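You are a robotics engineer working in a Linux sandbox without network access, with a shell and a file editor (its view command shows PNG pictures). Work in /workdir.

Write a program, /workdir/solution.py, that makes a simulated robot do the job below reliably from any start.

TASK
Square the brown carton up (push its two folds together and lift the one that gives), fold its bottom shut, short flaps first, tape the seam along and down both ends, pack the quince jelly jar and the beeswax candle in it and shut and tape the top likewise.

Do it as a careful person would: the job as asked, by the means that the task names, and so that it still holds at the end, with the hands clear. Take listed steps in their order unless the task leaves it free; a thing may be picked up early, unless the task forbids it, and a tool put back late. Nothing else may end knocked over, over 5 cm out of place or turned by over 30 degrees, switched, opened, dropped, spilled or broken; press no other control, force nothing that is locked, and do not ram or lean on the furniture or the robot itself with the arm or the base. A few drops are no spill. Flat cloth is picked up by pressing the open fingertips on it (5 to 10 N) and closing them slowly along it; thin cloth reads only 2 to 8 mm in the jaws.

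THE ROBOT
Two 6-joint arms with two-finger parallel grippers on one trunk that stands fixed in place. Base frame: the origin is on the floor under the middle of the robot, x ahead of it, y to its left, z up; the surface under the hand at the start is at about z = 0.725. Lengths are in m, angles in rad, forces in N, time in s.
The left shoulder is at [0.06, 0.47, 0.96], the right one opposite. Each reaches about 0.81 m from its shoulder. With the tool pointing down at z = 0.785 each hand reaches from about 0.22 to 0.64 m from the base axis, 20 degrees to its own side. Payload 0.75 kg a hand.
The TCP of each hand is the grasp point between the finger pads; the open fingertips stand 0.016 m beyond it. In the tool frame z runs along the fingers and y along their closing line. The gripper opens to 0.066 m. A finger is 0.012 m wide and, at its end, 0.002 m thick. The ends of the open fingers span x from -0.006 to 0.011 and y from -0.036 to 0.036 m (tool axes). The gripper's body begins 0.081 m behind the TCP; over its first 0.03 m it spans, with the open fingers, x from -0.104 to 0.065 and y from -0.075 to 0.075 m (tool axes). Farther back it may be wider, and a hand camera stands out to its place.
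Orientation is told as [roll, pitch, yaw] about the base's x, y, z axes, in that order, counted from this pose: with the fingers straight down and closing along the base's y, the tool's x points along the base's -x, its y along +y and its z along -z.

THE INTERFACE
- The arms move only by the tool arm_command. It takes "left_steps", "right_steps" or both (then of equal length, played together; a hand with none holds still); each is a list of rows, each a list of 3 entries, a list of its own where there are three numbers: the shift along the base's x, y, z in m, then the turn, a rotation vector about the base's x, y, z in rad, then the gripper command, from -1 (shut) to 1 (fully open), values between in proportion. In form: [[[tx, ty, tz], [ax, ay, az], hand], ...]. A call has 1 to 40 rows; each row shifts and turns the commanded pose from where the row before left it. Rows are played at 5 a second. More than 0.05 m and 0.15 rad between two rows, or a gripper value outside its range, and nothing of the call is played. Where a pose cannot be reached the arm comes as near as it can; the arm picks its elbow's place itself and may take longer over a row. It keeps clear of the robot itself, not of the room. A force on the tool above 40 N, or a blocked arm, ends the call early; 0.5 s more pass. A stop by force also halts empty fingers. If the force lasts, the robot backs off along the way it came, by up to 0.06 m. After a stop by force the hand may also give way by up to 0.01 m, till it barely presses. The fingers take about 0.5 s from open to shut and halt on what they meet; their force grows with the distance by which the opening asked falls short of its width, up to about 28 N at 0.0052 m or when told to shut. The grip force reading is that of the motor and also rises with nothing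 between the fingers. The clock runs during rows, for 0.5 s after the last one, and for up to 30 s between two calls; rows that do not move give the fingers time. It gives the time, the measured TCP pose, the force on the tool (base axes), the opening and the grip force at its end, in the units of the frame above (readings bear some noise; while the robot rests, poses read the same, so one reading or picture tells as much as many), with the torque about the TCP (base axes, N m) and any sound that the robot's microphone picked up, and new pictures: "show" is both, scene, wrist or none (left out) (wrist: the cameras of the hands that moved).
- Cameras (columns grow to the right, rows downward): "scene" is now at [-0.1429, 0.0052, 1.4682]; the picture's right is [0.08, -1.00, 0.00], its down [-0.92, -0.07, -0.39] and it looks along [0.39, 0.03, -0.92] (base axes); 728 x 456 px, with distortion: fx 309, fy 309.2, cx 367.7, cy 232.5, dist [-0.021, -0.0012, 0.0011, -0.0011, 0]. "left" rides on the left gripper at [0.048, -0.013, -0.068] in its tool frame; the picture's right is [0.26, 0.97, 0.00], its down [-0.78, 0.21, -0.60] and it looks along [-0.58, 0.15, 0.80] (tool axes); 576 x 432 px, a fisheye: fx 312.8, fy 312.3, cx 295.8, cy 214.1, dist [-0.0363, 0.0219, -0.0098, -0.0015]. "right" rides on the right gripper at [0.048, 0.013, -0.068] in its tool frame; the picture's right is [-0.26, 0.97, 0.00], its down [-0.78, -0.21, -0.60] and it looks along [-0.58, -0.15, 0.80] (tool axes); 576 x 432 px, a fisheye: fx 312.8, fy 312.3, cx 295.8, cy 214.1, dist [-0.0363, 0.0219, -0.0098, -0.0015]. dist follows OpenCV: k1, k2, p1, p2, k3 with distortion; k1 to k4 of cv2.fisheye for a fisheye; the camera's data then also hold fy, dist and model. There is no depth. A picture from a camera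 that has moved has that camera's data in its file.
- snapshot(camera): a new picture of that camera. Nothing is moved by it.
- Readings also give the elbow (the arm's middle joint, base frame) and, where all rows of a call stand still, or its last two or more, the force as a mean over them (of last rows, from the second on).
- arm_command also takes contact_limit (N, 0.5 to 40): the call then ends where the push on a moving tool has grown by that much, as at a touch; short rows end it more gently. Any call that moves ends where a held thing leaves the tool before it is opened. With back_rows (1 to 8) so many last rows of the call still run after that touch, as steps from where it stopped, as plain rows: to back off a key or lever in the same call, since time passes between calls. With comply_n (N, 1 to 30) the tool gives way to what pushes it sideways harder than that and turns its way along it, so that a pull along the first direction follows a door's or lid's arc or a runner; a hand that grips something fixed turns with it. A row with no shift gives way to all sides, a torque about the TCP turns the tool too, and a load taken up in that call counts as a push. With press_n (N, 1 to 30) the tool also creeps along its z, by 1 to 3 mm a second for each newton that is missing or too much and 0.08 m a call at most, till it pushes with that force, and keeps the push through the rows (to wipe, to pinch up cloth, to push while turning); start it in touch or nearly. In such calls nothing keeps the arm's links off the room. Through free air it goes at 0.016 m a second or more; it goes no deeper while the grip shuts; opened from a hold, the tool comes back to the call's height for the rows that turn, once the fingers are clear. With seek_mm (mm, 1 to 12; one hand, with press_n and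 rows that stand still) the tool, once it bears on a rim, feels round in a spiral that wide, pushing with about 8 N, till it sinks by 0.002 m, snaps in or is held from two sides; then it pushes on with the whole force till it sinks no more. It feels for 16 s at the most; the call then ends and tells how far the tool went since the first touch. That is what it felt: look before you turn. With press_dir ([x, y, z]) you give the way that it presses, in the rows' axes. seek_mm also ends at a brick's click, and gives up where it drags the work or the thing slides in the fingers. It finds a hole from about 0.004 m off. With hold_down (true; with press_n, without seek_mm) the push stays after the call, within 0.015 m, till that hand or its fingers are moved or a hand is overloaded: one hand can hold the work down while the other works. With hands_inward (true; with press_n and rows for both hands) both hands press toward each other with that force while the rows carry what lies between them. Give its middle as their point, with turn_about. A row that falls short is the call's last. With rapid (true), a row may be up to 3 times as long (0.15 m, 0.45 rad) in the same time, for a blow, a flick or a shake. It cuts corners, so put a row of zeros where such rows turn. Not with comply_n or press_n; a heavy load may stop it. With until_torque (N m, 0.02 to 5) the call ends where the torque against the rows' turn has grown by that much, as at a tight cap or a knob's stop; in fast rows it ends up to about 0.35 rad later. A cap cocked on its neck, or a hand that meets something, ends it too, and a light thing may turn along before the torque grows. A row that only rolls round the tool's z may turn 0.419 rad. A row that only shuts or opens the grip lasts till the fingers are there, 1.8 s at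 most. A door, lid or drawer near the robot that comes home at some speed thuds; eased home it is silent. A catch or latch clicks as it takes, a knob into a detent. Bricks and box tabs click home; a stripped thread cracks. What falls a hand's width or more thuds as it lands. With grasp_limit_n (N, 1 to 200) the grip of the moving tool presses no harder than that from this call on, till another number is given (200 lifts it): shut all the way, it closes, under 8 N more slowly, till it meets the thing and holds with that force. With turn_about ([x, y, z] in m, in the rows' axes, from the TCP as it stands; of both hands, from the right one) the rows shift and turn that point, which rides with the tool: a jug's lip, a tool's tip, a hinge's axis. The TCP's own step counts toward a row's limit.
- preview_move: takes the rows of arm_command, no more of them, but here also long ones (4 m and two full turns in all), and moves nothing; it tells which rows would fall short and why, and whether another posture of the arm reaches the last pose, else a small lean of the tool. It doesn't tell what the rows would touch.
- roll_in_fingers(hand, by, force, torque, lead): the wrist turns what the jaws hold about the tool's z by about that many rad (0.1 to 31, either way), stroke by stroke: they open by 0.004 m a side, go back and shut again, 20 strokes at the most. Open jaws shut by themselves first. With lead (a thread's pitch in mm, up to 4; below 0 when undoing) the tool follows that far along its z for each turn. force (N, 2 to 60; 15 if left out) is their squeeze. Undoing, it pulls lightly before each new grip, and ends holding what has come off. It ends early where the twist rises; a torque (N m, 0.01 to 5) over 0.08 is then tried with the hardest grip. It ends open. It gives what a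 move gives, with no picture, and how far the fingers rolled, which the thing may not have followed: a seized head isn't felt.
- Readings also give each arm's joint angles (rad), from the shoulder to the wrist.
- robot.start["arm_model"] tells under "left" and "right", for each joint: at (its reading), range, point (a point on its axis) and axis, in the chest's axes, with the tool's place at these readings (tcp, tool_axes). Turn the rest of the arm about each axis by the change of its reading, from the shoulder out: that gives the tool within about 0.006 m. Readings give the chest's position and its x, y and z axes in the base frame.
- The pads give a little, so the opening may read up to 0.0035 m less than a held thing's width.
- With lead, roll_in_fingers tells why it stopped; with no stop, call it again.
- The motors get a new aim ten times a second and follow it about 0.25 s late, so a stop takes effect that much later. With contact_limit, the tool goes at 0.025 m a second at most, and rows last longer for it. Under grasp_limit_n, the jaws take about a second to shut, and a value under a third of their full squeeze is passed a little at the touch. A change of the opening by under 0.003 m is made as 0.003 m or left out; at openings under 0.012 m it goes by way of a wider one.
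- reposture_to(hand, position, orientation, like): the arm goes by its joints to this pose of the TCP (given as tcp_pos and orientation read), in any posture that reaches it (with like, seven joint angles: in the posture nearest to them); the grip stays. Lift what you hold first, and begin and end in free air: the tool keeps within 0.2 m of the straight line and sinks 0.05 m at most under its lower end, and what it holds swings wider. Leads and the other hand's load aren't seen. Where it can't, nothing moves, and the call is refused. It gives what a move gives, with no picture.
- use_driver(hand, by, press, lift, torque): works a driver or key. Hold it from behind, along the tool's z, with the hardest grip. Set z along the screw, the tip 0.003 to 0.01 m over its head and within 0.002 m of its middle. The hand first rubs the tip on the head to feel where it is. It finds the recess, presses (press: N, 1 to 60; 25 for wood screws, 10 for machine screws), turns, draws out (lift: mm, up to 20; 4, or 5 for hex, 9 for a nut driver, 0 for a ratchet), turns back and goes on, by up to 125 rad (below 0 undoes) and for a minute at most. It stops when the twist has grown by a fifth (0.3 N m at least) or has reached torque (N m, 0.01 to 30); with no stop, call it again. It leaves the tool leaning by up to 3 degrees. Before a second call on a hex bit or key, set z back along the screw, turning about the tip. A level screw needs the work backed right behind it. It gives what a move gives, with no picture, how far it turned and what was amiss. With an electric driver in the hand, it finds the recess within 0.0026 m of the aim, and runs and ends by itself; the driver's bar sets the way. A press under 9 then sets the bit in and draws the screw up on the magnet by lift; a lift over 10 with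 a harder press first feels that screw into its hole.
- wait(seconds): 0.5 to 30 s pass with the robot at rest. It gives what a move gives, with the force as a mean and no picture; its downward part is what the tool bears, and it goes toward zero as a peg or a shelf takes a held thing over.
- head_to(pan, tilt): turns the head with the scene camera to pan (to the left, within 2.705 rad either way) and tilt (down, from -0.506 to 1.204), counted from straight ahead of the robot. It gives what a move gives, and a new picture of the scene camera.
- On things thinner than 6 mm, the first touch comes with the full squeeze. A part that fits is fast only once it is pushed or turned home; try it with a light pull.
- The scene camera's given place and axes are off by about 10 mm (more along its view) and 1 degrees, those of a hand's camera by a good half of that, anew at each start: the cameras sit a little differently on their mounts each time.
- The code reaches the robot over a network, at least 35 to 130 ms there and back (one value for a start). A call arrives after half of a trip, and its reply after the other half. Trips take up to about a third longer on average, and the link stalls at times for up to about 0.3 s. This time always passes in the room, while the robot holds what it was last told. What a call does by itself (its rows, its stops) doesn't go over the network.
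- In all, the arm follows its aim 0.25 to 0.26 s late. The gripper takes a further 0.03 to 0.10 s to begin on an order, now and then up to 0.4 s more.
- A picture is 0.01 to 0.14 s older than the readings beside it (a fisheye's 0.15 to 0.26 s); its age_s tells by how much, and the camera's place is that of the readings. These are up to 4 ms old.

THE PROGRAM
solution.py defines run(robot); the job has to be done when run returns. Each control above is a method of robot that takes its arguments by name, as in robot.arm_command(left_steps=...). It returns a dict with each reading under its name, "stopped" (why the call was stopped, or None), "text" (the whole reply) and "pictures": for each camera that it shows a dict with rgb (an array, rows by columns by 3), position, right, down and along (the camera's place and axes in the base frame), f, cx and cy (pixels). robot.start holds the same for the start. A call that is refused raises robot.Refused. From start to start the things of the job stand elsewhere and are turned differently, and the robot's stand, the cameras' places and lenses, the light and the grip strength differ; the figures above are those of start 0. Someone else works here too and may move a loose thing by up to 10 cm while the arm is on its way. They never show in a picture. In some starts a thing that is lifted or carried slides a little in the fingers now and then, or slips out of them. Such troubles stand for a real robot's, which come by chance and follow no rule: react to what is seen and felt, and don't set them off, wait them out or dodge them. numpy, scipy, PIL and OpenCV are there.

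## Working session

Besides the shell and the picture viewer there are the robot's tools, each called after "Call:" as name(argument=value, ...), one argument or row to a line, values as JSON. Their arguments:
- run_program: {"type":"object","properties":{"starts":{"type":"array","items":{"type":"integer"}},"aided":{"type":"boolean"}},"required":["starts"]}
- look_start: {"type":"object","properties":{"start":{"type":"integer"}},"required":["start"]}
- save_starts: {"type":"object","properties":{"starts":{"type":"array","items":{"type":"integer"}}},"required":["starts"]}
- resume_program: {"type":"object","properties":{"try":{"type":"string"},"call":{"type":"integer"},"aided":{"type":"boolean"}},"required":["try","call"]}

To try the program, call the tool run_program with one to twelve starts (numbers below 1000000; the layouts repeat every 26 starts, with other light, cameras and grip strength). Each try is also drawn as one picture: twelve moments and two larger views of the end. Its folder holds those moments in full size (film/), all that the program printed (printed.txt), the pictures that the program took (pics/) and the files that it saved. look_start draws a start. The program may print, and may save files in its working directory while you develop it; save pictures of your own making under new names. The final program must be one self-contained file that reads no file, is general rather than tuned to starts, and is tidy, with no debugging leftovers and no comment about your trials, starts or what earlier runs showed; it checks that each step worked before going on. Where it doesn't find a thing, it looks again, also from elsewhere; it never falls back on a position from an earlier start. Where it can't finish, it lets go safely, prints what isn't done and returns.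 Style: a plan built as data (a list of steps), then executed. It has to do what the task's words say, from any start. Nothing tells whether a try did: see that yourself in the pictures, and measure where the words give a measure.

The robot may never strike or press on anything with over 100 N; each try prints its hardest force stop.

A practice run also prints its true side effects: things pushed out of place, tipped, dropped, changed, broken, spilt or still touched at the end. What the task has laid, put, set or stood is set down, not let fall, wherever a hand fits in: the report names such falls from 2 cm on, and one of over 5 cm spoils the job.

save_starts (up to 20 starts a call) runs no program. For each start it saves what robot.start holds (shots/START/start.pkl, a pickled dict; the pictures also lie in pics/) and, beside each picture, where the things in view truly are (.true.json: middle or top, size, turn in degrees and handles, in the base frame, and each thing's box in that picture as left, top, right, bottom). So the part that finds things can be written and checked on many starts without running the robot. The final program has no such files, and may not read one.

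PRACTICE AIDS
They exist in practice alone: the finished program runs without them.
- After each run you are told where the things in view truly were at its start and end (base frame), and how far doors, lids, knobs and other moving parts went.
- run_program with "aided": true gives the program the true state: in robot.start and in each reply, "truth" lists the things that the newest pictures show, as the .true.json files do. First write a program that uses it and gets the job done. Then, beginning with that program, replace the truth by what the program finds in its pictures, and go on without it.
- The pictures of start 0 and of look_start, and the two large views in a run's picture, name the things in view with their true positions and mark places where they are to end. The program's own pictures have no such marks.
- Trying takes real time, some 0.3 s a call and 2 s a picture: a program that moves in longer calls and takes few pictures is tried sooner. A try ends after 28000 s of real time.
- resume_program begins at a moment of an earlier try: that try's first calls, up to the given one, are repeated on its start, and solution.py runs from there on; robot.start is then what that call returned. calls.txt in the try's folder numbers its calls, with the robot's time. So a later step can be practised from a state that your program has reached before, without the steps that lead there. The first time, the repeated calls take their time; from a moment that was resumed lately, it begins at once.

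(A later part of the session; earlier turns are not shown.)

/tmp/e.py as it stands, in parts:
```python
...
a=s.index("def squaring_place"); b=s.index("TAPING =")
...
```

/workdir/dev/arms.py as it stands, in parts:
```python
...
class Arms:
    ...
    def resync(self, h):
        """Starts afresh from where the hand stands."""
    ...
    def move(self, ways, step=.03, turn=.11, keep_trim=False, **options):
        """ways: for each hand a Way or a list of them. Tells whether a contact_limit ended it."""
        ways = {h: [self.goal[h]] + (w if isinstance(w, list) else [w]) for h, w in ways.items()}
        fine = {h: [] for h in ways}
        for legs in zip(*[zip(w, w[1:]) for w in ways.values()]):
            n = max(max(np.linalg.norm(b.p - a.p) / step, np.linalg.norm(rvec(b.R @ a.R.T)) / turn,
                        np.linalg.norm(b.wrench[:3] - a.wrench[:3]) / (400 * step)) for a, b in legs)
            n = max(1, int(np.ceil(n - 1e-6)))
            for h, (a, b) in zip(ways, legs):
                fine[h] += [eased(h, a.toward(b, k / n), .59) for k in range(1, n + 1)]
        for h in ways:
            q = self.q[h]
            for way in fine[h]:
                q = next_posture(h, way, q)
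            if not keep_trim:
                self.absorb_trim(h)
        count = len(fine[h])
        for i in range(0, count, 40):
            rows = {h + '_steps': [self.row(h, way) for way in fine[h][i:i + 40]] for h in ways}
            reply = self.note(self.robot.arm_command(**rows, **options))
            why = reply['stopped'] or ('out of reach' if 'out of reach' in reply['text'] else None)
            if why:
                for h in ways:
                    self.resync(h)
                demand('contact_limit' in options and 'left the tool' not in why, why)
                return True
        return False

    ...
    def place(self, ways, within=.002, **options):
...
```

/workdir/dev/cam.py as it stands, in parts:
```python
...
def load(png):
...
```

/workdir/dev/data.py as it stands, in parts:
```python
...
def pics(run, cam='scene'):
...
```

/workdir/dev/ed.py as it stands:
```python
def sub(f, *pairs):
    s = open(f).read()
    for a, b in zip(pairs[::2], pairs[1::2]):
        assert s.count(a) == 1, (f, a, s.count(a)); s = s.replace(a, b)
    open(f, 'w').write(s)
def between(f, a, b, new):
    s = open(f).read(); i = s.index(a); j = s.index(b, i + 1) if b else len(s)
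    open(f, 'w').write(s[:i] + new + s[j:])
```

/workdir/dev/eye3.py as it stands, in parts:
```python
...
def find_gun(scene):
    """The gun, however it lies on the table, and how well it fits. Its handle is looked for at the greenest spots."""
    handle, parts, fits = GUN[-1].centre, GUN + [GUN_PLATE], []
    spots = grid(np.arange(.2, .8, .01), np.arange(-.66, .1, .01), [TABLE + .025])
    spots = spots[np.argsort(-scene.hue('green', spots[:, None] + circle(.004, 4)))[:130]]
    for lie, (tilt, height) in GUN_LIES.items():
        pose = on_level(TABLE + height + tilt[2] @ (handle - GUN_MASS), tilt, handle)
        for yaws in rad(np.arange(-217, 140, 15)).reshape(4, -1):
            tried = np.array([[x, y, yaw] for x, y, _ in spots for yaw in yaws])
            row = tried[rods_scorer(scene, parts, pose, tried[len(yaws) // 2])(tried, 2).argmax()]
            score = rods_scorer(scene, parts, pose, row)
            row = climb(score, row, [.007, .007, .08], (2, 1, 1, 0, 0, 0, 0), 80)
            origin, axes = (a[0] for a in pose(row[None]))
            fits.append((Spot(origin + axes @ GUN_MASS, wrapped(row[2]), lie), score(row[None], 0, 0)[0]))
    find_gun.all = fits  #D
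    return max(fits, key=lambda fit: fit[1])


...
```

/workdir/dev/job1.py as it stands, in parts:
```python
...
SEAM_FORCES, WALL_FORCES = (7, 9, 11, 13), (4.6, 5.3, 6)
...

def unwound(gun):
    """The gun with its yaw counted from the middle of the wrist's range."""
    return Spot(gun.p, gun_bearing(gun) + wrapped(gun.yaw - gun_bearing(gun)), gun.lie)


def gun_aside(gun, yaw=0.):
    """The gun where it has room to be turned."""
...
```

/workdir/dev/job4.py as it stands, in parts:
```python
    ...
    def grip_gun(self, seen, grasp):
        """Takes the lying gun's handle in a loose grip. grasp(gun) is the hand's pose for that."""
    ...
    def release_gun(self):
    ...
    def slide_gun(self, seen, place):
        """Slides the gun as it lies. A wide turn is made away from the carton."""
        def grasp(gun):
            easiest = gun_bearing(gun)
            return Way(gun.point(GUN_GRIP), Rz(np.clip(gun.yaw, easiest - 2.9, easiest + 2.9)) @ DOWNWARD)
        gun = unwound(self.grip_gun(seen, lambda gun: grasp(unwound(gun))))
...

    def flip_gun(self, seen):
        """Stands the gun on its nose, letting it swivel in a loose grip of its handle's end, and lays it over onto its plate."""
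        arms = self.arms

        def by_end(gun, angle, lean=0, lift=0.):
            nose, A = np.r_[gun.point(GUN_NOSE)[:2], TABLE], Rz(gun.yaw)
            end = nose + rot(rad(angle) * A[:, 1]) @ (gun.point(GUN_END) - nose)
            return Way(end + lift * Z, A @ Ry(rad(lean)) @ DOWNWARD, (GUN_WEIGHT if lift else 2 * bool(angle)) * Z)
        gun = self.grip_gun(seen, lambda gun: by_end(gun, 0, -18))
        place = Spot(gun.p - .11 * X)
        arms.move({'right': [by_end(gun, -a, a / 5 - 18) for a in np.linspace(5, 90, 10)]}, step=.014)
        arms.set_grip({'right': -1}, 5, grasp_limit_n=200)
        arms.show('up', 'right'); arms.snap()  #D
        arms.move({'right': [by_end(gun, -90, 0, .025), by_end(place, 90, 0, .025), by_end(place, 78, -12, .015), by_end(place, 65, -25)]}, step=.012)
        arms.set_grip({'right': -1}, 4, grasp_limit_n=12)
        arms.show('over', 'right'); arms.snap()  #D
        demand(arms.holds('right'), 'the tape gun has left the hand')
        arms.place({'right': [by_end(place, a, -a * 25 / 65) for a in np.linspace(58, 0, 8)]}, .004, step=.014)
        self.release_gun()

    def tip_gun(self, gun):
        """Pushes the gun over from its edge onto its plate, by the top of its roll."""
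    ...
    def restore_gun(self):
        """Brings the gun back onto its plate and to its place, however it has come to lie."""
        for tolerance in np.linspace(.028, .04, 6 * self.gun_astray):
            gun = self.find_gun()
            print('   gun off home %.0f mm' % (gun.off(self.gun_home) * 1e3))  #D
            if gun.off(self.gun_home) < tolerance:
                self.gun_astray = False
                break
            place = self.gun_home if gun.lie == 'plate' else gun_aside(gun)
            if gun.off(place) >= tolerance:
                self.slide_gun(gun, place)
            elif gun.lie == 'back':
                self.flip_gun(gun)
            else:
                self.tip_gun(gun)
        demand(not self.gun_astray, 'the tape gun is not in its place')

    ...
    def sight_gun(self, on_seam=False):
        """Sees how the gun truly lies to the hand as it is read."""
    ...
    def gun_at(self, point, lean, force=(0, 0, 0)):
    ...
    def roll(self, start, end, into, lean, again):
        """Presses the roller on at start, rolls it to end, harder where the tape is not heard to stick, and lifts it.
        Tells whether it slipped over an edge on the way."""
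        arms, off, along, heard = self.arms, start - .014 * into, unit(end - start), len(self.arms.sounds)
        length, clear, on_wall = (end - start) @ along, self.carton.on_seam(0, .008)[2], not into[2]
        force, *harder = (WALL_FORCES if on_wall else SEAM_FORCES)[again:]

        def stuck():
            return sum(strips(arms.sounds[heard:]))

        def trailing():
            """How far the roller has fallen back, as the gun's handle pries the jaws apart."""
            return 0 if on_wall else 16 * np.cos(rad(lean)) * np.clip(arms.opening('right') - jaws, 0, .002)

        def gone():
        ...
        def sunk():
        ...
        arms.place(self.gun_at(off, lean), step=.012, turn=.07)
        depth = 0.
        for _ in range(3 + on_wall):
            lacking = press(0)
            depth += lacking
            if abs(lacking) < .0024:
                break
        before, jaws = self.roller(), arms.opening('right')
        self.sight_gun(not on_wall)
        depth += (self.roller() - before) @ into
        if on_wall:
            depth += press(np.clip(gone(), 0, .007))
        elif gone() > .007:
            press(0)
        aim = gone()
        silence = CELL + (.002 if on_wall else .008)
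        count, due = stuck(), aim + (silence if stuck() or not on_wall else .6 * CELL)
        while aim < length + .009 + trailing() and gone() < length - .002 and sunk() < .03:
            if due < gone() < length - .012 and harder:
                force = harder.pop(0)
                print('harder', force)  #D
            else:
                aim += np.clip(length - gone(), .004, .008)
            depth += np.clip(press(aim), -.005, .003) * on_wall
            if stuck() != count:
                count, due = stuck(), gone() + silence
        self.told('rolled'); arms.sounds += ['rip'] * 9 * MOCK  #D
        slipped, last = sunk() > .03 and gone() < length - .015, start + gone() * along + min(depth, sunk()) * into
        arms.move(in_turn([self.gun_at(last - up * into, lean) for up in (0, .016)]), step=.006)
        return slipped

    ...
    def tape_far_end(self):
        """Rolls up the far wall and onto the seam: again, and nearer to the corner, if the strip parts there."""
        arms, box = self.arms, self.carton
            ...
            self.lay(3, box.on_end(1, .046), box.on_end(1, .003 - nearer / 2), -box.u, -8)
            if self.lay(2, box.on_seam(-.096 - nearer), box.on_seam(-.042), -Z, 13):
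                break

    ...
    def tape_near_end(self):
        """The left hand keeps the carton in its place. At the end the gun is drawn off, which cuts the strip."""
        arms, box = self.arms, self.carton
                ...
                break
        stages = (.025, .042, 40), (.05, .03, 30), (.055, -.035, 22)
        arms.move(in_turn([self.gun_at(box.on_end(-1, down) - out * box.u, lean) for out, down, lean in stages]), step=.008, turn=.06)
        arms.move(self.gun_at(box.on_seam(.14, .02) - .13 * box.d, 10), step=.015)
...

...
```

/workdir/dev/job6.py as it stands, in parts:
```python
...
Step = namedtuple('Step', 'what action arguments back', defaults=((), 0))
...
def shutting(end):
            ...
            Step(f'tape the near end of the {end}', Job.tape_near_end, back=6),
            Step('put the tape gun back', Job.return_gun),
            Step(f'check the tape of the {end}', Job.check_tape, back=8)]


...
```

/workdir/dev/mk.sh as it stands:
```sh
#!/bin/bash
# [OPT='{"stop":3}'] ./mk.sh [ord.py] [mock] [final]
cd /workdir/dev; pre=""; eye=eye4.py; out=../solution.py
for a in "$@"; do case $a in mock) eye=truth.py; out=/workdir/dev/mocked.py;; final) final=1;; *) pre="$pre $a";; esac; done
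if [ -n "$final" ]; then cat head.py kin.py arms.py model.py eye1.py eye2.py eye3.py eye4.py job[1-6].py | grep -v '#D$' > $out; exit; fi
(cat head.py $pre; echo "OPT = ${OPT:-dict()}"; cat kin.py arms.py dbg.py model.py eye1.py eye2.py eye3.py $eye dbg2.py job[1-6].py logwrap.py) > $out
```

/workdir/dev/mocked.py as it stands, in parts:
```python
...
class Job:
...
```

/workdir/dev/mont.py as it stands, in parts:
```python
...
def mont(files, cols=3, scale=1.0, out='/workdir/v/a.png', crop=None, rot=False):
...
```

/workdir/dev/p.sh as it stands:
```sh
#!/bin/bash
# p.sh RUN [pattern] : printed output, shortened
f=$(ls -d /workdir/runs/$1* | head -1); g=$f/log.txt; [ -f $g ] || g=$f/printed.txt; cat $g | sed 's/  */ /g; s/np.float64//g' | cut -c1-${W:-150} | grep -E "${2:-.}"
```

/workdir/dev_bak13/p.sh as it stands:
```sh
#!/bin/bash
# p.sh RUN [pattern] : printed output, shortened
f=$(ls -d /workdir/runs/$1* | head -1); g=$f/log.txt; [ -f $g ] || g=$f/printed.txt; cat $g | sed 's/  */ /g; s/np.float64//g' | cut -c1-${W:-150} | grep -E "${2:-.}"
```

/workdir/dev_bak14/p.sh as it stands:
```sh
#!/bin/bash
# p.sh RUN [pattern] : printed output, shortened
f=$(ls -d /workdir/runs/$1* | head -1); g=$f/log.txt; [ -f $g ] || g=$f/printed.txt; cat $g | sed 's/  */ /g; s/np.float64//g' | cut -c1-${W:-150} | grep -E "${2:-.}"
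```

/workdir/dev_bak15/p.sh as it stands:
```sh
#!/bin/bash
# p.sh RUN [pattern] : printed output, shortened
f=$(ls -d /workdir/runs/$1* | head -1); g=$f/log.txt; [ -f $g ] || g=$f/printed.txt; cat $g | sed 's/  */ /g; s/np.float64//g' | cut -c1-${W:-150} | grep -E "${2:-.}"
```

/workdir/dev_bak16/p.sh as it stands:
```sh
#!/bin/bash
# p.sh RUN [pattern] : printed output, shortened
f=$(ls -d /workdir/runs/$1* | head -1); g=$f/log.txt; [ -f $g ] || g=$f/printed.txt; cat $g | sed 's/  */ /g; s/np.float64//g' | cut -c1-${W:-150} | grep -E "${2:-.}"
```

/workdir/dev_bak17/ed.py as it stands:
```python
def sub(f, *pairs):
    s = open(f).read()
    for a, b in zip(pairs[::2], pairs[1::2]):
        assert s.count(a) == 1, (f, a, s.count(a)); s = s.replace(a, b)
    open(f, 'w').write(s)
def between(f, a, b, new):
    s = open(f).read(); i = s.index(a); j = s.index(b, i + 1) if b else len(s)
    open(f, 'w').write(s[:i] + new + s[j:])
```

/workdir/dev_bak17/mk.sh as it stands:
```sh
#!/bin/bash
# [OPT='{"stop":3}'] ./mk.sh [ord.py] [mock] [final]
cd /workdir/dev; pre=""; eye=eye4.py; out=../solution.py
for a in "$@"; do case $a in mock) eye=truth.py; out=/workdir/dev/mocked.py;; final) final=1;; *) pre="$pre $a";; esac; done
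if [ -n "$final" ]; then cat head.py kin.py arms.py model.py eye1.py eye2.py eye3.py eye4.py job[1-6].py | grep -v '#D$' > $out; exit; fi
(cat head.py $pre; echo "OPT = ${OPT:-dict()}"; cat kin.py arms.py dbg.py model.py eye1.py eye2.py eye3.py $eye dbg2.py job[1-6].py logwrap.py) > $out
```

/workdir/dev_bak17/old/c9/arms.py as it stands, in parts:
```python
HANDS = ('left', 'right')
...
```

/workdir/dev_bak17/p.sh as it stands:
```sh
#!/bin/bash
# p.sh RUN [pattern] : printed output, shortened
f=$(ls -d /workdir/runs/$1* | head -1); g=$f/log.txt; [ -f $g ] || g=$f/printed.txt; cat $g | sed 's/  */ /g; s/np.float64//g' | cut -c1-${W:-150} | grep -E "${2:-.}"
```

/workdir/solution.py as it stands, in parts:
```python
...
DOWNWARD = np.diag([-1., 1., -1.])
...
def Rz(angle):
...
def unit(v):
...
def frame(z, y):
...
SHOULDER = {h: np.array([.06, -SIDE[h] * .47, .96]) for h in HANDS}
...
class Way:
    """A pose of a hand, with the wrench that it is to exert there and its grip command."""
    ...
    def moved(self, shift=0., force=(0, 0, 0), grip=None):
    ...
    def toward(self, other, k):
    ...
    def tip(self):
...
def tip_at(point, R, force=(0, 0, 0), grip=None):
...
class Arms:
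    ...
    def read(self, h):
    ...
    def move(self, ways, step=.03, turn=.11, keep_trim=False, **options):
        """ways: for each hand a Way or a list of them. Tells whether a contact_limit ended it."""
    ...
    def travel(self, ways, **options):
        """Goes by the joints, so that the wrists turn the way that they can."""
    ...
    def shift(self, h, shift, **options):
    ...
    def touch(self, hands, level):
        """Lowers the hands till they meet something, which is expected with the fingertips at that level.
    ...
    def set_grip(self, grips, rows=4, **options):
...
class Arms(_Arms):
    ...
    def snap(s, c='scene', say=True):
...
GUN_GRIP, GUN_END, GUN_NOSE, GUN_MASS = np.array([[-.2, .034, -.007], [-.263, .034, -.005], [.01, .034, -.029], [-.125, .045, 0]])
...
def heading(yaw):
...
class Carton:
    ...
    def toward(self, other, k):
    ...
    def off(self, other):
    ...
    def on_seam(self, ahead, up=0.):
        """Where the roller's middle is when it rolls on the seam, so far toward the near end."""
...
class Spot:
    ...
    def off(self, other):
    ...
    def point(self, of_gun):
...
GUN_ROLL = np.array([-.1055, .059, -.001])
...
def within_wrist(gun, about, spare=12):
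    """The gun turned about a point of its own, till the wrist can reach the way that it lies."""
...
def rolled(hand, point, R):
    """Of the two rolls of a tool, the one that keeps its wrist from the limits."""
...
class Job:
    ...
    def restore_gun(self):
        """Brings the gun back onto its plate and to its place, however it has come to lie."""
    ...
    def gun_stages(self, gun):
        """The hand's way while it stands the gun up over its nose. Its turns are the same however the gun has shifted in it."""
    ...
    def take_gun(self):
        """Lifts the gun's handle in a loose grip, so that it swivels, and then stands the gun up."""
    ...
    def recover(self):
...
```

View /workdir/v/a.png

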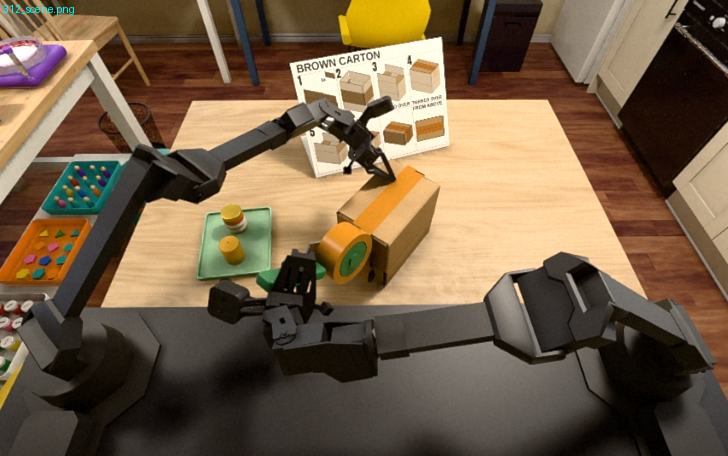

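```bash
cd /workdir/dev; python3 - <<'E'
from ed import *
sub('arms.py', """            if why:
                for h in ways:
                    self.resync(h)
""", """            if why:
                for h in HANDS if 'the measured one' in why else ways:
                    self.resync(h)
""")
sub('job4.py', "self.gun_at(last - up * into, lean) for up in (0, .016)", "self.gun_at(last - up * into, share * lean) for up, share in ((0, 1), (.016, .92))")
sub('job4.py', '''        """The left hand keeps the carton in its place. At the end the gun is drawn off, which cuts the strip."""''', '''        """The left hand keeps the carton in its place."""''')
sub('job4.py', """                break
        stages = (.025, .042, 40)""", '''                break

    def cut_tape(self):
        """Draws the gun off the near end, which cuts the strip."""
        arms, box = self.arms, self.carton
        if self.in_hand is None:
            return
        stages = (.025, .042, 40)''')
sub('job6.py', """            Step('put the tape gun back', Job.return_gun),
            Step(f'check the tape of the {end}', Job.check_tape, back=8)]""", """            Step('cut the tape', Job.cut_tape),
            Step('put the tape gun back', Job.return_gun),
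            Step(f'check the tape of the {end}', Job.check_tape, back=9)]""")
E
python3 - <<'E'
import pickle, glob, collections, re
C = collections.Counter()
for f in glob.glob('/workdir/runs/10[5]*/log.pkl') + glob.glob('/workdir/runs/097*/log.pkl'):
    for n, kw, r in pickle.load(open(f, 'rb')):
        if r.get('stopped'): C[re.sub(r'[\d.]+|left hand|right hand', '#', r['stopped'])] += 1
for k, v in C.items(): print(v, k)
E
W=150 ./p.sh 105_start41 | awk '/t 691.6/,/STEP 9/' | cut -c1-140 | grep -v "TRUE\|carton" | head -24; echo; W=150 ./p.sh 105_start28 | awk '/STEP 34/,/end/' | cut -c1-160 | grep -v "TRUE\|carton" | head -24
```

```text
302 stopped in row # (#): the force on the tool changed by as much as was asked; the commanded pose now lies on the row's line, as far along as the tool got
28 stopped in row # (#): the held thing left the tool; the commanded pose is now the measured one
3 stopped in row # (#): the arm was blocked; the commanded pose is now the measured one
3 stopped in row # (#): the force on the tool passed its limit at # N (the readings are from after the stop); the commanded pose is now the measured one
1 stopped in row # (#): the arm was blocked (hand on something outside); the commanded pose is now the measured one
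grip r t 691.6 p [ 0.399 -0.433 0.756] e [-0. 1. -1.] [-0. 0. 0.] F [1.8, 0.4, -1.1] op 0.0467
Setback (have the tape gun ready): the handle of the tape gun was missed
 at t 691.6 restore_gun:1512 slide_gun:1465 grip_gun:1453 demand:339 demand:102
 STOP stopped in row 3 (right hand): the force on the tool changed by as much as was asked; the commanded pose now l
==== STEP 8 restore_gun t 702.2
 seen gun back [ 0.334 -0.398 0.753] yaw -29 q 2.88 err [-3. 1. 3.] -181 tilt 176
 gun off home 249 mm
 gun stayed? 3 mm q 2.65
grip r t 718.7 p [ 0.397 -0.446 0.76 ] e [ 2. -2. 2.] [-0. -0. 0.] F [0.0, -0.8, -0.1] op 0.0221
 seen gun back [ 0.511 -0.39 0.753] yaw 0 q 3.10 err [-1. 1. 3.] -180 tilt 176
 gun off home 249 mm
 gun stayed? 1 mm q 2.96
grip r t 755.3 p [ 0.648 -0.401 0.751] e [-1. 0. -2.] [-0. 0. 0.] F [-1.9, -0.7, 0.8] op 0.0221
up r t 765.2 p [ 0.352 -0.403 1.008] e [ 3. -1. 11.] [-0. -1. -0.] F [1.6, -0.3, -1.4] op 0.0216
over r t 773.9 p [ 0.445 -0.4 0.999] e [ 3. 2. 17.] [-0. -2. 1.] F [-0.7, -0.6, 2.1] op 0.0224
 seen gun plate [ 0.397 -0.398 0.754] yaw -3 q 3.65 err [2. 0. 0.] 1 tilt 0
 gun off home 71 mm
 gun stayed? 0 mm q 3.64
grip r t 800.9 p [ 0.321 -0.403 0.747] e [-1. 1. 0.] [ 0. 0. -0.] F [1.1, -0.9, -0.1] op 0.0219
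 seen gun plate [ 0.364 -0.333 0.754] yaw -24 q 3.16 err [ 1. -2. 0.] 0 tilt 0
 gun off home 2 mm
==== STEP 9 align t 814.9

==== STEP 34 return_gun t 1035.6
 held q 2.77 change [ 7. 11. 2.] [ 3. -0. 4.] err [-3. -2. 2.][-0. 0. 2.]
 )) thud
 STOP stopped in row 6 (right hand): the held thing left the tool; the commanded pose is now the measured one
Setback (put the tape gun back): stopped in row 6 (right hand): the held thing left the tool; the commanded pose is now the measured one
 at t 1042.6 return_gun:1577 lay_gun:1565 place:265 move:245 demand:339 demand:102
==== STEP 34 return_gun t 1050.4
 seen gun roll [ 0.696 -0.353 0.784] yaw 174 q 2.66 err [ 0. -3. -2.] -0 tilt 90
 gun off home 334 mm
 gun stayed? 1 mm q 2.79
 !!! right hand out of reach, approached as far as the arm can: row 1 (row 1: joint 2 at its end (1 is at the shoulder); short by 0.012 m and 0.035 ra
==== STEP 34 return_gun t 1084.8
 seen gun roll [ 0.697 -0.352 0.784] yaw 176 q 2.79 err [ 1. -4. -2.] -1 tilt 90
 gun off home 334 mm
 gun stayed? 1 mm q 2.86
 !!! right hand out of reach, approached as far as the arm can: row 1 (row 1: joint 2 at its end (1 is at the shoulder); short by 0.009 m and 0.035 ra
==== STEP 34 return_gun t 1118.4
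 not seen tape gun q 1.21
 seen gun roller [0.327 0.021 0.767] yaw -142 q 1.24 err [-432. 453. -14.] -315 tilt 90
Setback (put the tape gun back): the tape gun is not to be seen
 at t 1127.8 return_gun:1578 restore_gun:1505 find_gun:1440 gun:935 search:922 demand:339 demand:102
==== STEP 34 return_gun t 1131.3
 not seen tape gun q 1.22
 seen gun roller [0.328 0.022 0.767] yaw -142 q 1.26 err [-429. 452. -14.] -315 tilt 90
```

```bash
cd /workdir/dev; python3 - <<'E'
from ed import *
sub('job4.py', "        force, *harder = (WALL_FORCES if on_wall else SEAM_FORCES)[again:]\n", "        deepest, force, *harder = (.03, *WALL_FORCES[again:]) if on_wall else (.02, *SEAM_FORCES[again:])\n")
sub('job4.py', "self.sight_gun(not on_wall)", "self.sight_gun(not on_wall and sunk() < deepest)")
sub('job4.py', "length - .002 and sunk() < .03:", "length - .002 and sunk() < deepest:")
sub('job4.py', "slipped, last = sunk() > .03 and", "slipped, last = sunk() > deepest and")
sub('job4.py', "box.on_seam(-.096 - nearer)", "box.on_seam(-.095 - nearer)")
sub('eye3.py', "np.arange(.2, .8, .01), np.arange(-.66, .1, .01)", "np.arange(.18, .92, .01), np.arange(-.72, .1, .01)")
sub('job1.py', '''def unwound(gun):''', '''def beyond_reach(gun):
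    """Whether the gun's handle lies far out, and farther than its roller."""
    handle, roller = (np.linalg.norm((gun.point(point) - SHOULDER['right'])[:2]) for point in (GUN_GRIP, 0))
    return handle > max(.59, roller)


def unwound(gun):''')
sub('job4.py', "return Way(gun.point(GUN_GRIP), Rz(np.clip", "return Way(gun.point(GUN_GRIP - .008 * X), Rz(np.clip")
sub('job4.py', '''    def flip_gun(self, seen):''', '''    def draw_gun(self, seen):
        """Draws the flat-lying gun nearer by its roller."""
        gun = self.grip_gun(seen, lambda gun: Way(gun.point(0), Rz(gun.yaw + np.pi) @ DOWNWARD))
        self.arms.shift('right', gun_aside(gun).p - gun.p, step=.012)
        self.release_gun()

    def flip_gun(self, seen):''')
sub('job4.py', """            if gun.off(place) >= tolerance:
                self.slide_gun(gun, place)
            elif gun.lie == 'back':
                self.flip_gun(gun)
            else:
                self.tip_gun(gun)
""", """            if gun.off(place) >= tolerance and not beyond_reach(gun):
                self.slide_gun(gun, place)
            elif gun.lie in ('roll', 'roller'):
                self.tip_gun(gun)
            elif beyond_reach(gun):
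                self.draw_gun(gun)
            else:
                self.flip_gun(gun)
""")
sub('job4.py', "6 * self.gun_astray", "8 * self.gun_astray")
E
python3 res.py 105_start28 34 1; OPT='{"start":36,"setbacks":4}' ./mk.sh ord.py; python3 -m py_compile ../solution.py; grep -h -A8 "^Setback.*held thing left" ../runs/09[0-9]*/log.txt ../runs/10*/log.txt | grep "seen gun\|seen quince\|seen bees" | cut -c1-90
```

```text
try 105_start28 call 620 t 1050.4
   seen beeswax candle [0.35  0.328 0.73 ] q 3.88 err [0. 2.] tilt 0
   seen gun roll [ 0.696 -0.353  0.784] yaw 174 q 2.66 err [ 0. -3. -2.] -0 tilt 90
   seen gun roll [ 0.501 -0.531  0.784] yaw 117 q 2.49 err [-2. -0.  4.] -0 tilt 90
   seen gun back [ 0.636 -0.362  0.753] yaw -20 q 2.73 err [ 0. -1.  3.] -180 tilt 176
   seen gun back [ 0.421 -0.444  0.753] yaw -9 q 3.37 err [-1.  1.  3.] -180 tilt 175
```

```bash
cd /workdir/dev; cat > drop.py <<'E'
def drops(job, ks):
    arms = job.arms
    def restore_():
        for i in range(4):
            try: job.restore_gun(); return True
            except Trouble as t:
                print('Setback (drop test):', t); arms.snap()
                with suppress(Trouble): job.recover()
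    if not restore_(): return
    for k in ks:
        try:
            job.take_gun(); a, b = arms.goal['right'], job.gun_stages(within_wrist(job.gun_home, GUN_MASS, 18))[-1].moved()
            if k < 0: arms.move({'right': b}, step=.02); a, b = b, a
            w = [a.toward(b, abs(k)), a.toward(b, abs(k) + .3)]; w[1].grip = -.1
            arms.move({'right': w}, step=.02); arms.set_grip({'right': 1})
        except Trouble as t: print('   dropped', str(t)[:50])
        print('   DROP', k, 't', arms.last['clock']); arms.grip['right'] = 1.
        with suppress(Trouble): job.recover()
        if not restore_(): return
E
OPT='{"start":37,"stop":37,"pre":"drops(job,[.1,.25,.4,.55,.7,-.2,-.45,-.7])"}' ./mk.sh ord.py drop.py; python3 -m py_compile ../solution.py
```

```text
(no output)
```

Call:
resume_program(
  try="105_start28",
  call=620,
  aided=true,
)

```text
start 28: the program ran to its end; ended at 1182 s after 68 calls; force stops 0; side effects: none; picture: runs/106_start28/film.png
truly, at the start (base frame, m): brown carton middle [0.407, 0.024, 0.727], turned -120.0 degrees; quince jelly jar middle [0.427, 0.318, 0.763], turned -79.0 degrees; brown carton inside top [0.368, 0.046, 0.793], turned -120.0 degrees; beeswax candle middle [0.339, 0.301, 0.76], turned 11.0 degrees; brown carton back wall middle [0.343, -0.089, 0.735], turned to 178.0 degrees (shut 90.0, open 0.0); brown carton back bottom flap middle [0.27, -0.047, 0.735], turned to 0.0 degrees (shut 90.0, open 0.0); brown carton front bottom flap middle [0.334, 0.066, 0.727], turned to 0.0 degrees (shut 90.0, open 0.0); brown carton left wall middle [0.425, 0.055, 0.733], turned to 2.0 degrees (shut 90.0, open 0.0); brown carton back top flap middle [0.416, -0.13, 0.735], turned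 to 0.0 degrees (shut 90.0, open 0.0); brown carton left bottom flap middle [0.355, 0.094, 0.733], turned to 0.0 degrees (shut 90.0, open 0.0); gift tray middle [0.383, 0.31, 0.732], turned -79.0 degrees; brown carton front top flap middle [0.48, -0.017, 0.727], turned to 0.0 degrees (shut 90.0, open 0.0); brown carton left top flap middle [0.494, 0.015, 0.733], turned to 0.0 degrees (shut 90.0, open 0.0); green tape gun middle [0.349, -0.37, 0.754], turned -12.0 degrees
truly, at the end (base frame, m): brown carton middle [0.463, 0.009, 0.777], turned -36.0 degrees; quince jelly jar middle [0.445, -0.013, 0.761], turned -25.0 degrees; brown carton inside top [0.424, -0.045, 0.733], turned -36.0 degrees; beeswax candle middle [0.406, -0.064, 0.759], turned 64.0 degrees; gift tray middle [0.383, 0.31, 0.732], turned -79.0 degrees; brown carton back wall middle [0.389, -0.102, 0.777], turned to 93.0 degrees (shut 90.0, open 0.0); brown carton back top flap middle [0.409, -0.076, 0.828], turned to 90.3 degrees (shut 90.0, open 0.0); brown carton right top flap middle [0.481, -0.089, 0.817], turned to 102.6 degrees (shut 90.0, open 0.0); brown carton right wall middle [0.508, -0.107, 0.777], turned to 87.0 degrees (shut 90.0, open 0.0); brown carton back bottom flap middle [0.409, -0.076, 0.727], turned to 90.1 degrees (shut 90.0, open 0.0); brown carton front top flap middle [0.443, -0.018, 0.828], turned to 90.7 degrees (shut 90.0, open 0.0); brown carton left top flap middle [0.371, -0.004, 0.817], turned to 102.9 degrees (shut 90.0, open 0.0)
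truly, parts that move: brown carton back wall turns from 90 (shut) to 0 (open) degrees: 178 at the start, 54.8 to 178 on the way, 93 at the end; brown carton back bottom flap turns from 90 (shut) to 0 (open) degrees: 0 at the start, -1.5 to 91 on the way, 90.1 at the end; brown carton front bottom flap turns from 90 (shut) to 0 (open) degrees: 0 at the start, -1.5 to 91 on the way, 90 at the end; brown carton left wall turns from 90 (shut) to 0 (open) degrees: 2 at the start, 2 to 125.2 on the way, 87 at the end; brown carton back top flap turns from 90 (shut) to 0 (open) degrees: 0 at the start, -2.3 to 90.8 on the way, 90.3 at the end; brown carton left bottom flap turns from 90 (shut) to 0 (open) degrees: 0 at the start, -1.4 to 172 on the way, 99.8 at the end; brown carton front top flap turns from 90 (shut) to 0 (open) degrees: 0 at the start, -10.6 to 90.8 on the way, 90.7 at the end; brown carton left top flap turns from 90 (shut) to 0 (open) degrees: 0 at the start, -3.4 to 172 on the way, 102.9 at the end
Setback (drop test): stopped in row 6 (right hand): the held thing left the tool; the commanded pose is now the measured one
Setback (drop test): the handle of the tape gun was missed
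Setback (drop test): stopped in row 7 (right hand): the held thing left the tool; the commanded pose is now the measured one
Setback (drop test): the handle of the tape gun was missed
```

```bash
cd /workdir/dev; W=150 ./p.sh 106 | cut -c1-130 | grep -v "TRUE\|carton\|STOP\|off home\|stayed" | head -30; python3 - <<'E'
from data import pics
from mont import mont
P = [p for p in pics('106') if 'scene' in p['file']]
P = P[:1] + P[1::3][:5]
print([p['t'] for p in P]); mont([p['file'] for p in P], 3, 1.6, crop=(400,80,660,280))
E
```

```text
 seen gun roll [ 0.696 -0.353 0.784] yaw 174 q 2.65 err [ 1. -3. -2.] -0 tilt 90
 seen gun plate [ 0.725 -0.235 0.754] yaw 169 q 3.36 
grip r t 1087.7 p [ 0.608 -0.167 0.753] e [ 0. 1. -0.] [-0. 0. 0.] F [-1.6, -0.7, 0.7] op 0.024
Setback (drop test): stopped in row 6 (right hand): the held thing left the tool; the commanded pose is now the measured one
 seen gun plate [ 0.721 -0.239 0.754] yaw 175 q 3.54 
grip r t 1115.6 p [ 0.593 -0.18 0.748] e [0. 0. 0.] [0. 0. 0.] F [-2.7, -0.7, -1.3] op 0.0
Setback (drop test): the handle of the tape gun was missed
 seen gun plate [ 0.735 -0.244 0.754] yaw 171 q 3.43 
grip r t 1143.2 p [ 0.616 -0.182 0.752] e [ 0. -0. -1.] [-0. 0. -0.] F [-1.8, -1.4, 0.5] op 0.024
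Setback (drop test): stopped in row 7 (right hand): the held thing left the tool; the commanded pose is now the measured one
 seen gun plate [ 0.715 -0.245 0.754] yaw -176 q 3.22 
grip r t 1172.6 p [ 0.582 -0.205 0.749] e [-6. 3. -5.] [-0. 0. 0.] F [3.9, 3.5, -2.1] op 0.0
Setback (drop test): the handle of the tape gun was missed
==== STEP 37 check_tape t 1182.0
[1050.4, 1067.4, 1096.7, 1115.6, 1129.7, 1152.5]
```

View /workdir/v/a.png

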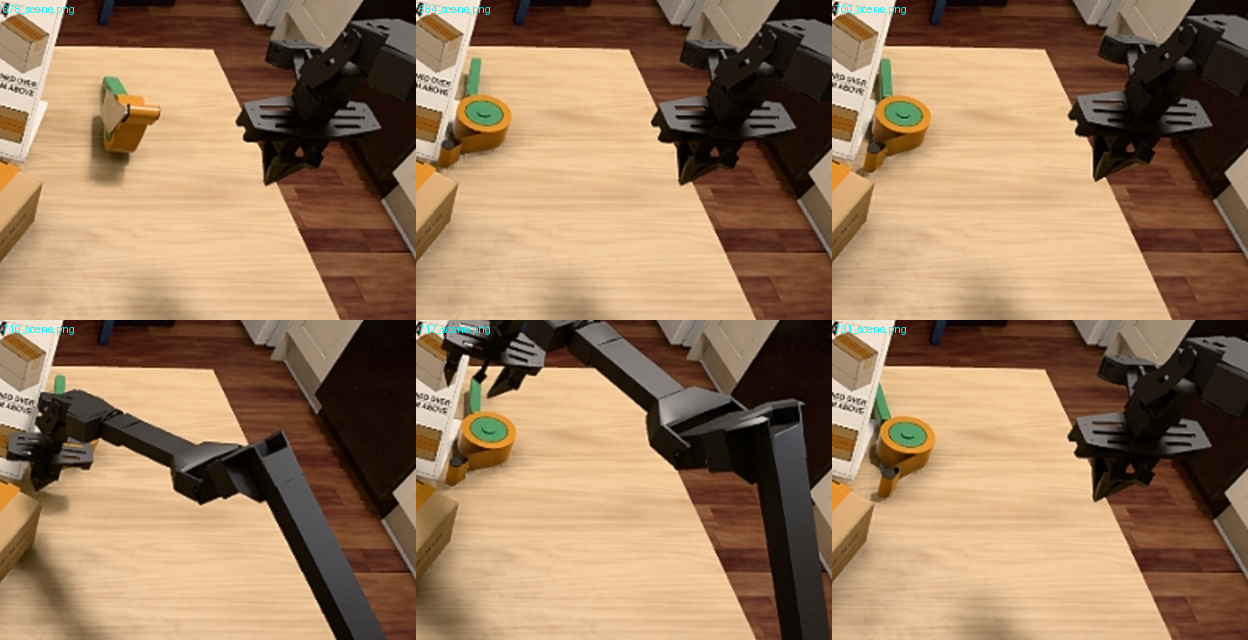

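```bash
cd /workdir/dev; python3 - <<'E'
from ed import *
s = open('job4.py').read(); a = s.index('    def draw_gun'); b = s.index('    def flip_gun')
s = s[:a] + '''    def draw_gun(self, gun):
        """Draws the gun nearer: by its roller if that stands up, else with the fingertips pressed on its roll."""
        arms, way, force = self.arms, gun_aside(gun).p - gun.p, 0 * Z

        def by_roller(gun):
            return Way(gun.point(0), rolled('right', gun.point(0), frame(-Z, heading(gun.yaw))))
        if gun.lie == 'roll':
            on = by_roller(self.grip_gun(gun, by_roller))
        else:
            on, force = tip_at(gun.point(GUN_ROLL) + .025 * Z, DOWNWARD), 5 * unit(way) - 12 * Z
            arms.travel({'right': on.moved(.12 * Z, grip=-1)})
            arms.place({'right': on.moved(.025 * Z)}, .004)
            arms.touch(['right'], on.tip[2])
        arms.move({'right': [on.moved(0, force * Z), on.moved(.1 * way, force), on.moved(way, force), on.moved(way)]}, step=.01)
        self.release_gun()

''' + s[b:]
open('job4.py', 'w').write(s)
sub('job4.py', """            if gun.off(place) >= tolerance and not beyond_reach(gun):
                self.slide_gun(gun, place)
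            elif gun.lie in ('roll', 'roller'):
                self.tip_gun(gun)
            elif beyond_reach(gun):
                self.draw_gun(gun)
            else:
                self.flip_gun(gun)
""", """            if beyond_reach(gun):
                (self.tip_gun if gun.lie == 'roller' else self.draw_gun)(gun)
            elif gun.off(place) >= tolerance:
                self.slide_gun(gun, place)
            else:
                (self.flip_gun if gun.lie == 'back' else self.tip_gun)(gun)
""")
E
OPT='{"start":37,"stop":37,"pre":"drops(job,[.1,.25,.4,.55,.7,-.2,-.45,-.7])"}' ./mk.sh ord.py drop.py; python3 -m py_compile ../solution.py
```

```text
(no output)
```

Call:
resume_program(
  try="105_start28",
  call=620,
  aided=true,
)

```text
start 28: the program ran to its end; ended at 2467 s after 626 calls; force stops 0; side effects: none; picture: runs/107_start28/film.png
truly, at the start (base frame, m): brown carton middle [0.407, 0.024, 0.727], turned -120.0 degrees; quince jelly jar middle [0.427, 0.318, 0.763], turned -79.0 degrees; brown carton inside top [0.368, 0.046, 0.793], turned -120.0 degrees; beeswax candle middle [0.339, 0.301, 0.76], turned 11.0 degrees; brown carton back wall middle [0.343, -0.089, 0.735], turned to 178.0 degrees (shut 90.0, open 0.0); brown carton back bottom flap middle [0.27, -0.047, 0.735], turned to 0.0 degrees (shut 90.0, open 0.0); brown carton front bottom flap middle [0.334, 0.066, 0.727], turned to 0.0 degrees (shut 90.0, open 0.0); brown carton left wall middle [0.425, 0.055, 0.733], turned to 2.0 degrees (shut 90.0, open 0.0); brown carton back top flap middle [0.416, -0.13, 0.735], turned to 0.0 degrees (shut 90.0, open 0.0); brown carton left bottom flap middle [0.355, 0.094, 0.733], turned to 0.0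 degrees (shut 90.0, open 0.0); gift tray middle [0.383, 0.31, 0.732], turned -79.0 degrees; brown carton front top flap middle [0.48, -0.017, 0.727], turned to 0.0 degrees (shut 90.0, open 0.0); brown carton left top flap middle [0.494, 0.015, 0.733], turned to 0.0 degrees (shut 90.0, open 0.0); green tape gun middle [0.349, -0.37, 0.754], turned -12.0 degrees
truly, at the end (base frame, m): brown carton middle [0.463, 0.009, 0.777], turned -36.0 degrees; green tape gun middle [0.348, -0.365, 0.754], turned -12.0 degrees; gift tray middle [0.383, 0.31, 0.732], turned -79.0 degrees; brown carton back wall middle [0.389, -0.102, 0.777], turned to 93.0 degrees (shut 90.0, open 0.0); brown carton back top flap middle [0.409, -0.076, 0.828], turned to 90.3 degrees (shut 90.0, open 0.0); brown carton right wall middle [0.508, -0.107, 0.777], turned to 87.0 degrees (shut 90.0, open 0.0); brown carton back bottom flap middle [0.409, -0.076, 0.727], turned to 90.1 degrees (shut 90.0, open 0.0); brown carton front top flap middle [0.443, -0.018, 0.828], turned to 90.7 degrees (shut 90.0, open 0.0); brown carton left top flap middle [0.371, -0.004, 0.817], turned to 102.9 degrees (shut 90.0, open 0.0)
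truly, parts that move: brown carton back wall turns from 90 (shut) to 0 (open) degrees: 178 at the start, 93 to 178 on the way, 93 at the end; brown carton back bottom flap turns from 90 (shut) to 0 (open) degrees: 0 at the start, 0 to 90.1 on the way, 90.1 at the end; brown carton front bottom flap turns from 90 (shut) to 0 (open) degrees: 0 at the start, 0 to 0 on the way, 0 at the end; brown carton left wall turns from 90 (shut) to 0 (open) degrees: 2 at the start, 2 to 87 on the way, 87 at the end; brown carton back top flap turns from 90 (shut) to 0 (open) degrees: 0 at the start, 0 to 90.3 on the way, 90.3 at the end; brown carton left bottom flap turns from 90 (shut) to 0 (open) degrees: 0 at the start, 0 to 0 on the way, 0 at the end; brown carton front top flap turns from 90 (shut) to 0 (open) degrees: 0 at the start, 0 to 90.7 on the way, 90.7 at the end; brown carton left top flap turns from 90 (shut) to 0 (open) degrees: 0 at the start, 0 to 102.9 on the way, 102.9 at the end
Setback (drop test): the handle of the tape gun was missed
Setback (drop test): stopped in row 9 (right hand): the held thing left the tool; the commanded pose is now the measured one
```

```bash
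cd /workdir/dev; W=150 ./p.sh 107 | cut -c1-100 | grep "seen gun\|DROP\|Setback\|not seen" | head -60
```

```text
 seen gun roll [ 0.696 -0.353 0.784] yaw 174 q 2.64 err [ 1. -3. -2.] -0 tilt 90
 seen gun roll [ 0.508 -0.385 0.784] yaw 176 q 2.93 err [-1. -4. -2.] 0 tilt 90
 seen gun roll [ 0.513 -0.394 0.784] yaw 2 q 3.27 err [ 5. -2. -2.] 0 tilt 90
 seen gun plate [ 0.511 -0.527 0.754] yaw -12 q 3.66 err [ 3. -2. 0.] 0 tilt 0
 seen gun plate [ 0.363 -0.373 0.754] yaw -10 q 3.28 err [ 2. -1. 0.] 1 tilt 0
 seen gun plate [ 0.363 -0.373 0.754] yaw -10 q 3.29 err [ 2. -1. 0.] 1 tilt 0
 DROP 0.1 t 1215.5
 seen gun roll [ 0.589 -0.331 0.784] yaw 169 q 2.33 err [ 1. -3. -2.] -0 tilt 90
 seen gun roll [ 0.512 -0.366 0.784] yaw 171 q 2.78 err [-1. -3. -2.] 0 tilt 90
 seen gun roll [ 0.515 -0.394 0.784] yaw 1 q 3.28 err [ 5. -2. -2.] 0 tilt 90
 seen gun plate [ 0.502 -0.529 0.754] yaw -20 q 3.39 err [ 4. -3. 0.] 1 tilt 0
 seen gun plate [ 0.362 -0.376 0.754] yaw -11 q 3.28 err [ 1. -1. 0.] 1 tilt 0
 seen gun plate [ 0.362 -0.376 0.754] yaw -11 q 3.27 err [ 1. -1. 0.] 1 tilt 0
 DROP 0.25 t 1383.1
 seen gun back [ 0.462 -0.514 0.753] yaw -9 q 3.05 err [-1. 2. 3.] -180 tilt 175
 seen gun back [ 0.513 -0.391 0.753] yaw 1 q 3.19 err [0. 0. 3.] 181 tilt 176
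 seen gun plate [ 0.404 -0.398 0.754] yaw -3 q 3.69 err [ 2. -0. 0.] 1 tilt 0
 seen gun plate [ 0.365 -0.374 0.754] yaw -11 q 3.25 err [ 2. -1. 0.] 0 tilt 0
 seen gun plate [ 0.365 -0.374 0.754] yaw -11 q 3.25 err [ 2. -1. 0.] 0 tilt 0
 DROP 0.4 t 1535.6
 seen gun back [ 0.325 -0.471 0.753] yaw -23 q 3.15 err [-4. -0. 3.] -181 tilt 176
 seen gun back [ 0.511 -0.389 0.753] yaw -0 q 3.18 err [-1. 1. 3.] -180 tilt 176
 seen gun plate [ 0.405 -0.395 0.754] yaw -3 q 3.70 err [ 2. -0. 0.] -0 tilt 0
 seen gun plate [ 0.366 -0.375 0.754] yaw -11 q 3.27 err [ 2. -0. 0.] 1 tilt 0
 seen gun plate [ 0.366 -0.375 0.754] yaw -11 q 3.27 err [ 2. -0. 0.] 1 tilt 0
 DROP 0.55 t 1688.8
 seen gun back [ 0.343 -0.462 0.753] yaw -61 q 3.48 err [ 1. -0. 3.] -181 tilt 176
 seen gun back [ 0.508 -0.395 0.753] yaw 0 q 3.41 err [-1. 1. 3.] 180 tilt 176
 seen gun plate [ 0.396 -0.39 0.754] yaw 1 q 3.69 err [2. 1. 0.] 0 tilt 0
 seen gun plate [ 0.366 -0.374 0.754] yaw -10 q 3.27 err [ 2. -0. 0.] 1 tilt 0
 seen gun plate [ 0.366 -0.374 0.754] yaw -10 q 3.28 err [ 2. -0. 0.] 1 tilt 0
 DROP 0.7 t 1853.8
 seen gun back [ 0.307 -0.483 0.753] yaw -51 q 3.30 err [-3. -0. 3.] -180 tilt 176
 seen gun back [ 0.509 -0.395 0.753] yaw 0 q 3.18 err [-1. 1. 3.] 180 tilt 175
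 seen gun plate [ 0.395 -0.4 0.754] yaw -4 q 3.68 err [2. 0. 0.] 0 tilt 0
 seen gun plate [ 0.364 -0.374 0.754] yaw -11 q 3.26 err [ 1. -1. 0.] 0 tilt 0
 seen gun plate [ 0.364 -0.374 0.754] yaw -11 q 3.26 err [ 1. -1. 0.] 0 tilt 0
 DROP -0.2 t 2018.8
 seen gun plate [ 0.433 -0.35 0.754] yaw 172 q 3.58 err [-1. -2. 0.] -0 tilt 0
 seen gun plate [ 0.372 -0.374 0.754] yaw -11 q 3.31 err [ 2. -1. 0.] 0 tilt 0
 seen gun plate [ 0.372 -0.374 0.754] yaw -11 q 3.31 err [ 3. -1. 0.] 0 tilt 0
 DROP -0.45 t 2121.8
 seen gun roll [ 0.463 -0.341 0.784] yaw 176 q 2.94 err [-0. -2. -2.] 0 tilt 90
Setback (drop test): the handle of the tape gun was missed
 seen gun roll [ 0.463 -0.339 0.784] yaw 179 q 3.02 err [-1. -2. -2.] -0 tilt 90
 seen gun roll [ 0.514 -0.395 0.784] yaw 2 q 3.25 err [ 4. -2. -2.] -0 tilt 90
 seen gun plate [ 0.511 -0.529 0.754] yaw -13 q 3.57 err [ 4. -2. 0.] 0 tilt 0
 seen gun plate [ 0.363 -0.373 0.754] yaw -10 q 3.29 err [ 1. -1. 0.] 1 tilt 0
 seen gun plate [ 0.363 -0.373 0.754] yaw -10 q 3.29 err [ 1. -1. 0.] 1 tilt 0
 DROP -0.7 t 2303.3
 seen gun back [ 0.497 -0.394 0.753] yaw -27 q 3.35 err [-3. -1. 3.] -181 tilt 176
 seen gun back [ 0.514 -0.393 0.753] yaw 1 q 3.15 err [-1. -0. 3.] 180 tilt 176
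Setback (drop test): stopped in row 9 (right hand): the held thing left the tool; the commanded pose
 seen gun roll [ 0.491 -0.395 0.784] yaw 179 q 3.12 err [-1. -3. -2.] 359 tilt 90
 seen gun roll [ 0.514 -0.391 0.784] yaw 3 q 3.30 err [ 5. -2. -2.] 1 tilt 90
 seen gun plate [ 0.515 -0.526 0.754] yaw -13 q 3.56 err [ 4. -2. 0.] 1 tilt 0
 seen gun plate [ 0.363 -0.374 0.754] yaw -11 q 3.27 err [ 1. -1. 0.] 1 tilt 0
```

```bash
cd /workdir/dev; python3 res.py 106 37; OPT='{"start":37,"stop":37,"pre":"drops(job,[0.])"}' ./mk.sh ord.py drop.py; python3 -m py_compile ../solution.py
```

```text
try 106_start28 call 688 t 1182.0
```

Call:
resume_program(
  try="106_start28",
  call=688,
  aided=true,
)

```text
start 28: the program ran to its end; ended at 1391 s after 88 calls; force stops 0; side effects: none; picture: runs/108_start28/film.png
truly, at the start (base frame, m): brown carton middle [0.407, 0.024, 0.727], turned -120.0 degrees; quince jelly jar middle [0.427, 0.318, 0.763], turned -79.0 degrees; brown carton inside top [0.368, 0.046, 0.793], turned -120.0 degrees; beeswax candle middle [0.339, 0.301, 0.76], turned 11.0 degrees; brown carton back wall middle [0.343, -0.089, 0.735], turned to 178.0 degrees (shut 90.0, open 0.0); brown carton back bottom flap middle [0.27, -0.047, 0.735], turned to 0.0 degrees (shut 90.0, open 0.0); brown carton front bottom flap middle [0.334, 0.066, 0.727], turned to 0.0 degrees (shut 90.0, open 0.0); brown carton left wall middle [0.425, 0.055, 0.733], turned to 2.0 degrees (shut 90.0, open 0.0); brown carton back top flap middle [0.416, -0.13, 0.735], turned to 0.0 degrees (shut 90.0, open 0.0); brown carton left bottom flap middle [0.355, 0.094, 0.733], turned to 0.0 degrees (shut 90.0, open 0.0); gift tray middle [0.383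, 0.31, 0.732], turned -79.0 degrees; brown carton front top flap middle [0.48, -0.017, 0.727], turned to 0.0 degrees (shut 90.0, open 0.0); brown carton left top flap middle [0.494, 0.015, 0.733], turned to 0.0 degrees (shut 90.0, open 0.0); green tape gun middle [0.349, -0.37, 0.754], turned -12.0 degrees
truly, at the end (base frame, m): brown carton middle [0.463, 0.009, 0.777], turned -36.0 degrees; quince jelly jar middle [0.445, -0.013, 0.761], turned -25.0 degrees; brown carton inside top [0.424, -0.045, 0.733], turned -36.0 degrees; beeswax candle middle [0.406, -0.064, 0.759], turned 64.0 degrees; green tape gun middle [0.353, -0.365, 0.754], turned -11.0 degrees; gift tray middle [0.383, 0.31, 0.732], turned -79.0 degrees; brown carton back wall middle [0.389, -0.102, 0.777], turned to 93.0 degrees (shut 90.0, open 0.0); brown carton back top flap middle [0.409, -0.076, 0.828], turned to 90.3 degrees (shut 90.0, open 0.0); brown carton right wall middle [0.508, -0.107, 0.777], turned to 87.0 degrees (shut 90.0, open 0.0); brown carton back bottom flap middle [0.409, -0.076, 0.727], turned to 90.1 degrees (shut 90.0, open 0.0); brown carton front top flap middle [0.443, -0.018, 0.828], turned to 90.7 degrees (shut 90.0, open 0.0); brown carton left top flap middle [0.371, -0.004, 0.817], turned to 102.9 degrees (shut 90.0, open 0.0)
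truly, parts that move: brown carton back wall turns from 90 (shut) to 0 (open) degrees: 178 at the start, 54.8 to 178 on the way, 93 at the end; brown carton back bottom flap turns from 90 (shut) to 0 (open) degrees: 0 at the start, -1.5 to 91 on the way, 90.1 at the end; brown carton front bottom flap turns from 90 (shut) to 0 (open) degrees: 0 at the start, -1.5 to 91 on the way, 90 at the end; brown carton left wall turns from 90 (shut) to 0 (open) degrees: 2 at the start, 2 to 125.2 on the way, 87 at the end; brown carton back top flap turns from 90 (shut) to 0 (open) degrees: 0 at the start, -2.3 to 90.8 on the way, 90.3 at the end; brown carton left bottom flap turns from 90 (shut) to 0 (open) degrees: 0 at the start, -1.4 to 172 on the way, 99.8 at the end; brown carton front top flap turns from 90 (shut) to 0 (open) degrees: 0 at the start, -10.6 to 90.8 on the way, 90.7 at the end; brown carton left top flap turns from 90 (shut) to 0 (open) degrees: 0 at the start, -3.4 to 172 on the way, 102.9 at the end
Setback (drop test): stopped in row 27 (right hand): the held thing left the tool; the commanded pose is now the measured one
```

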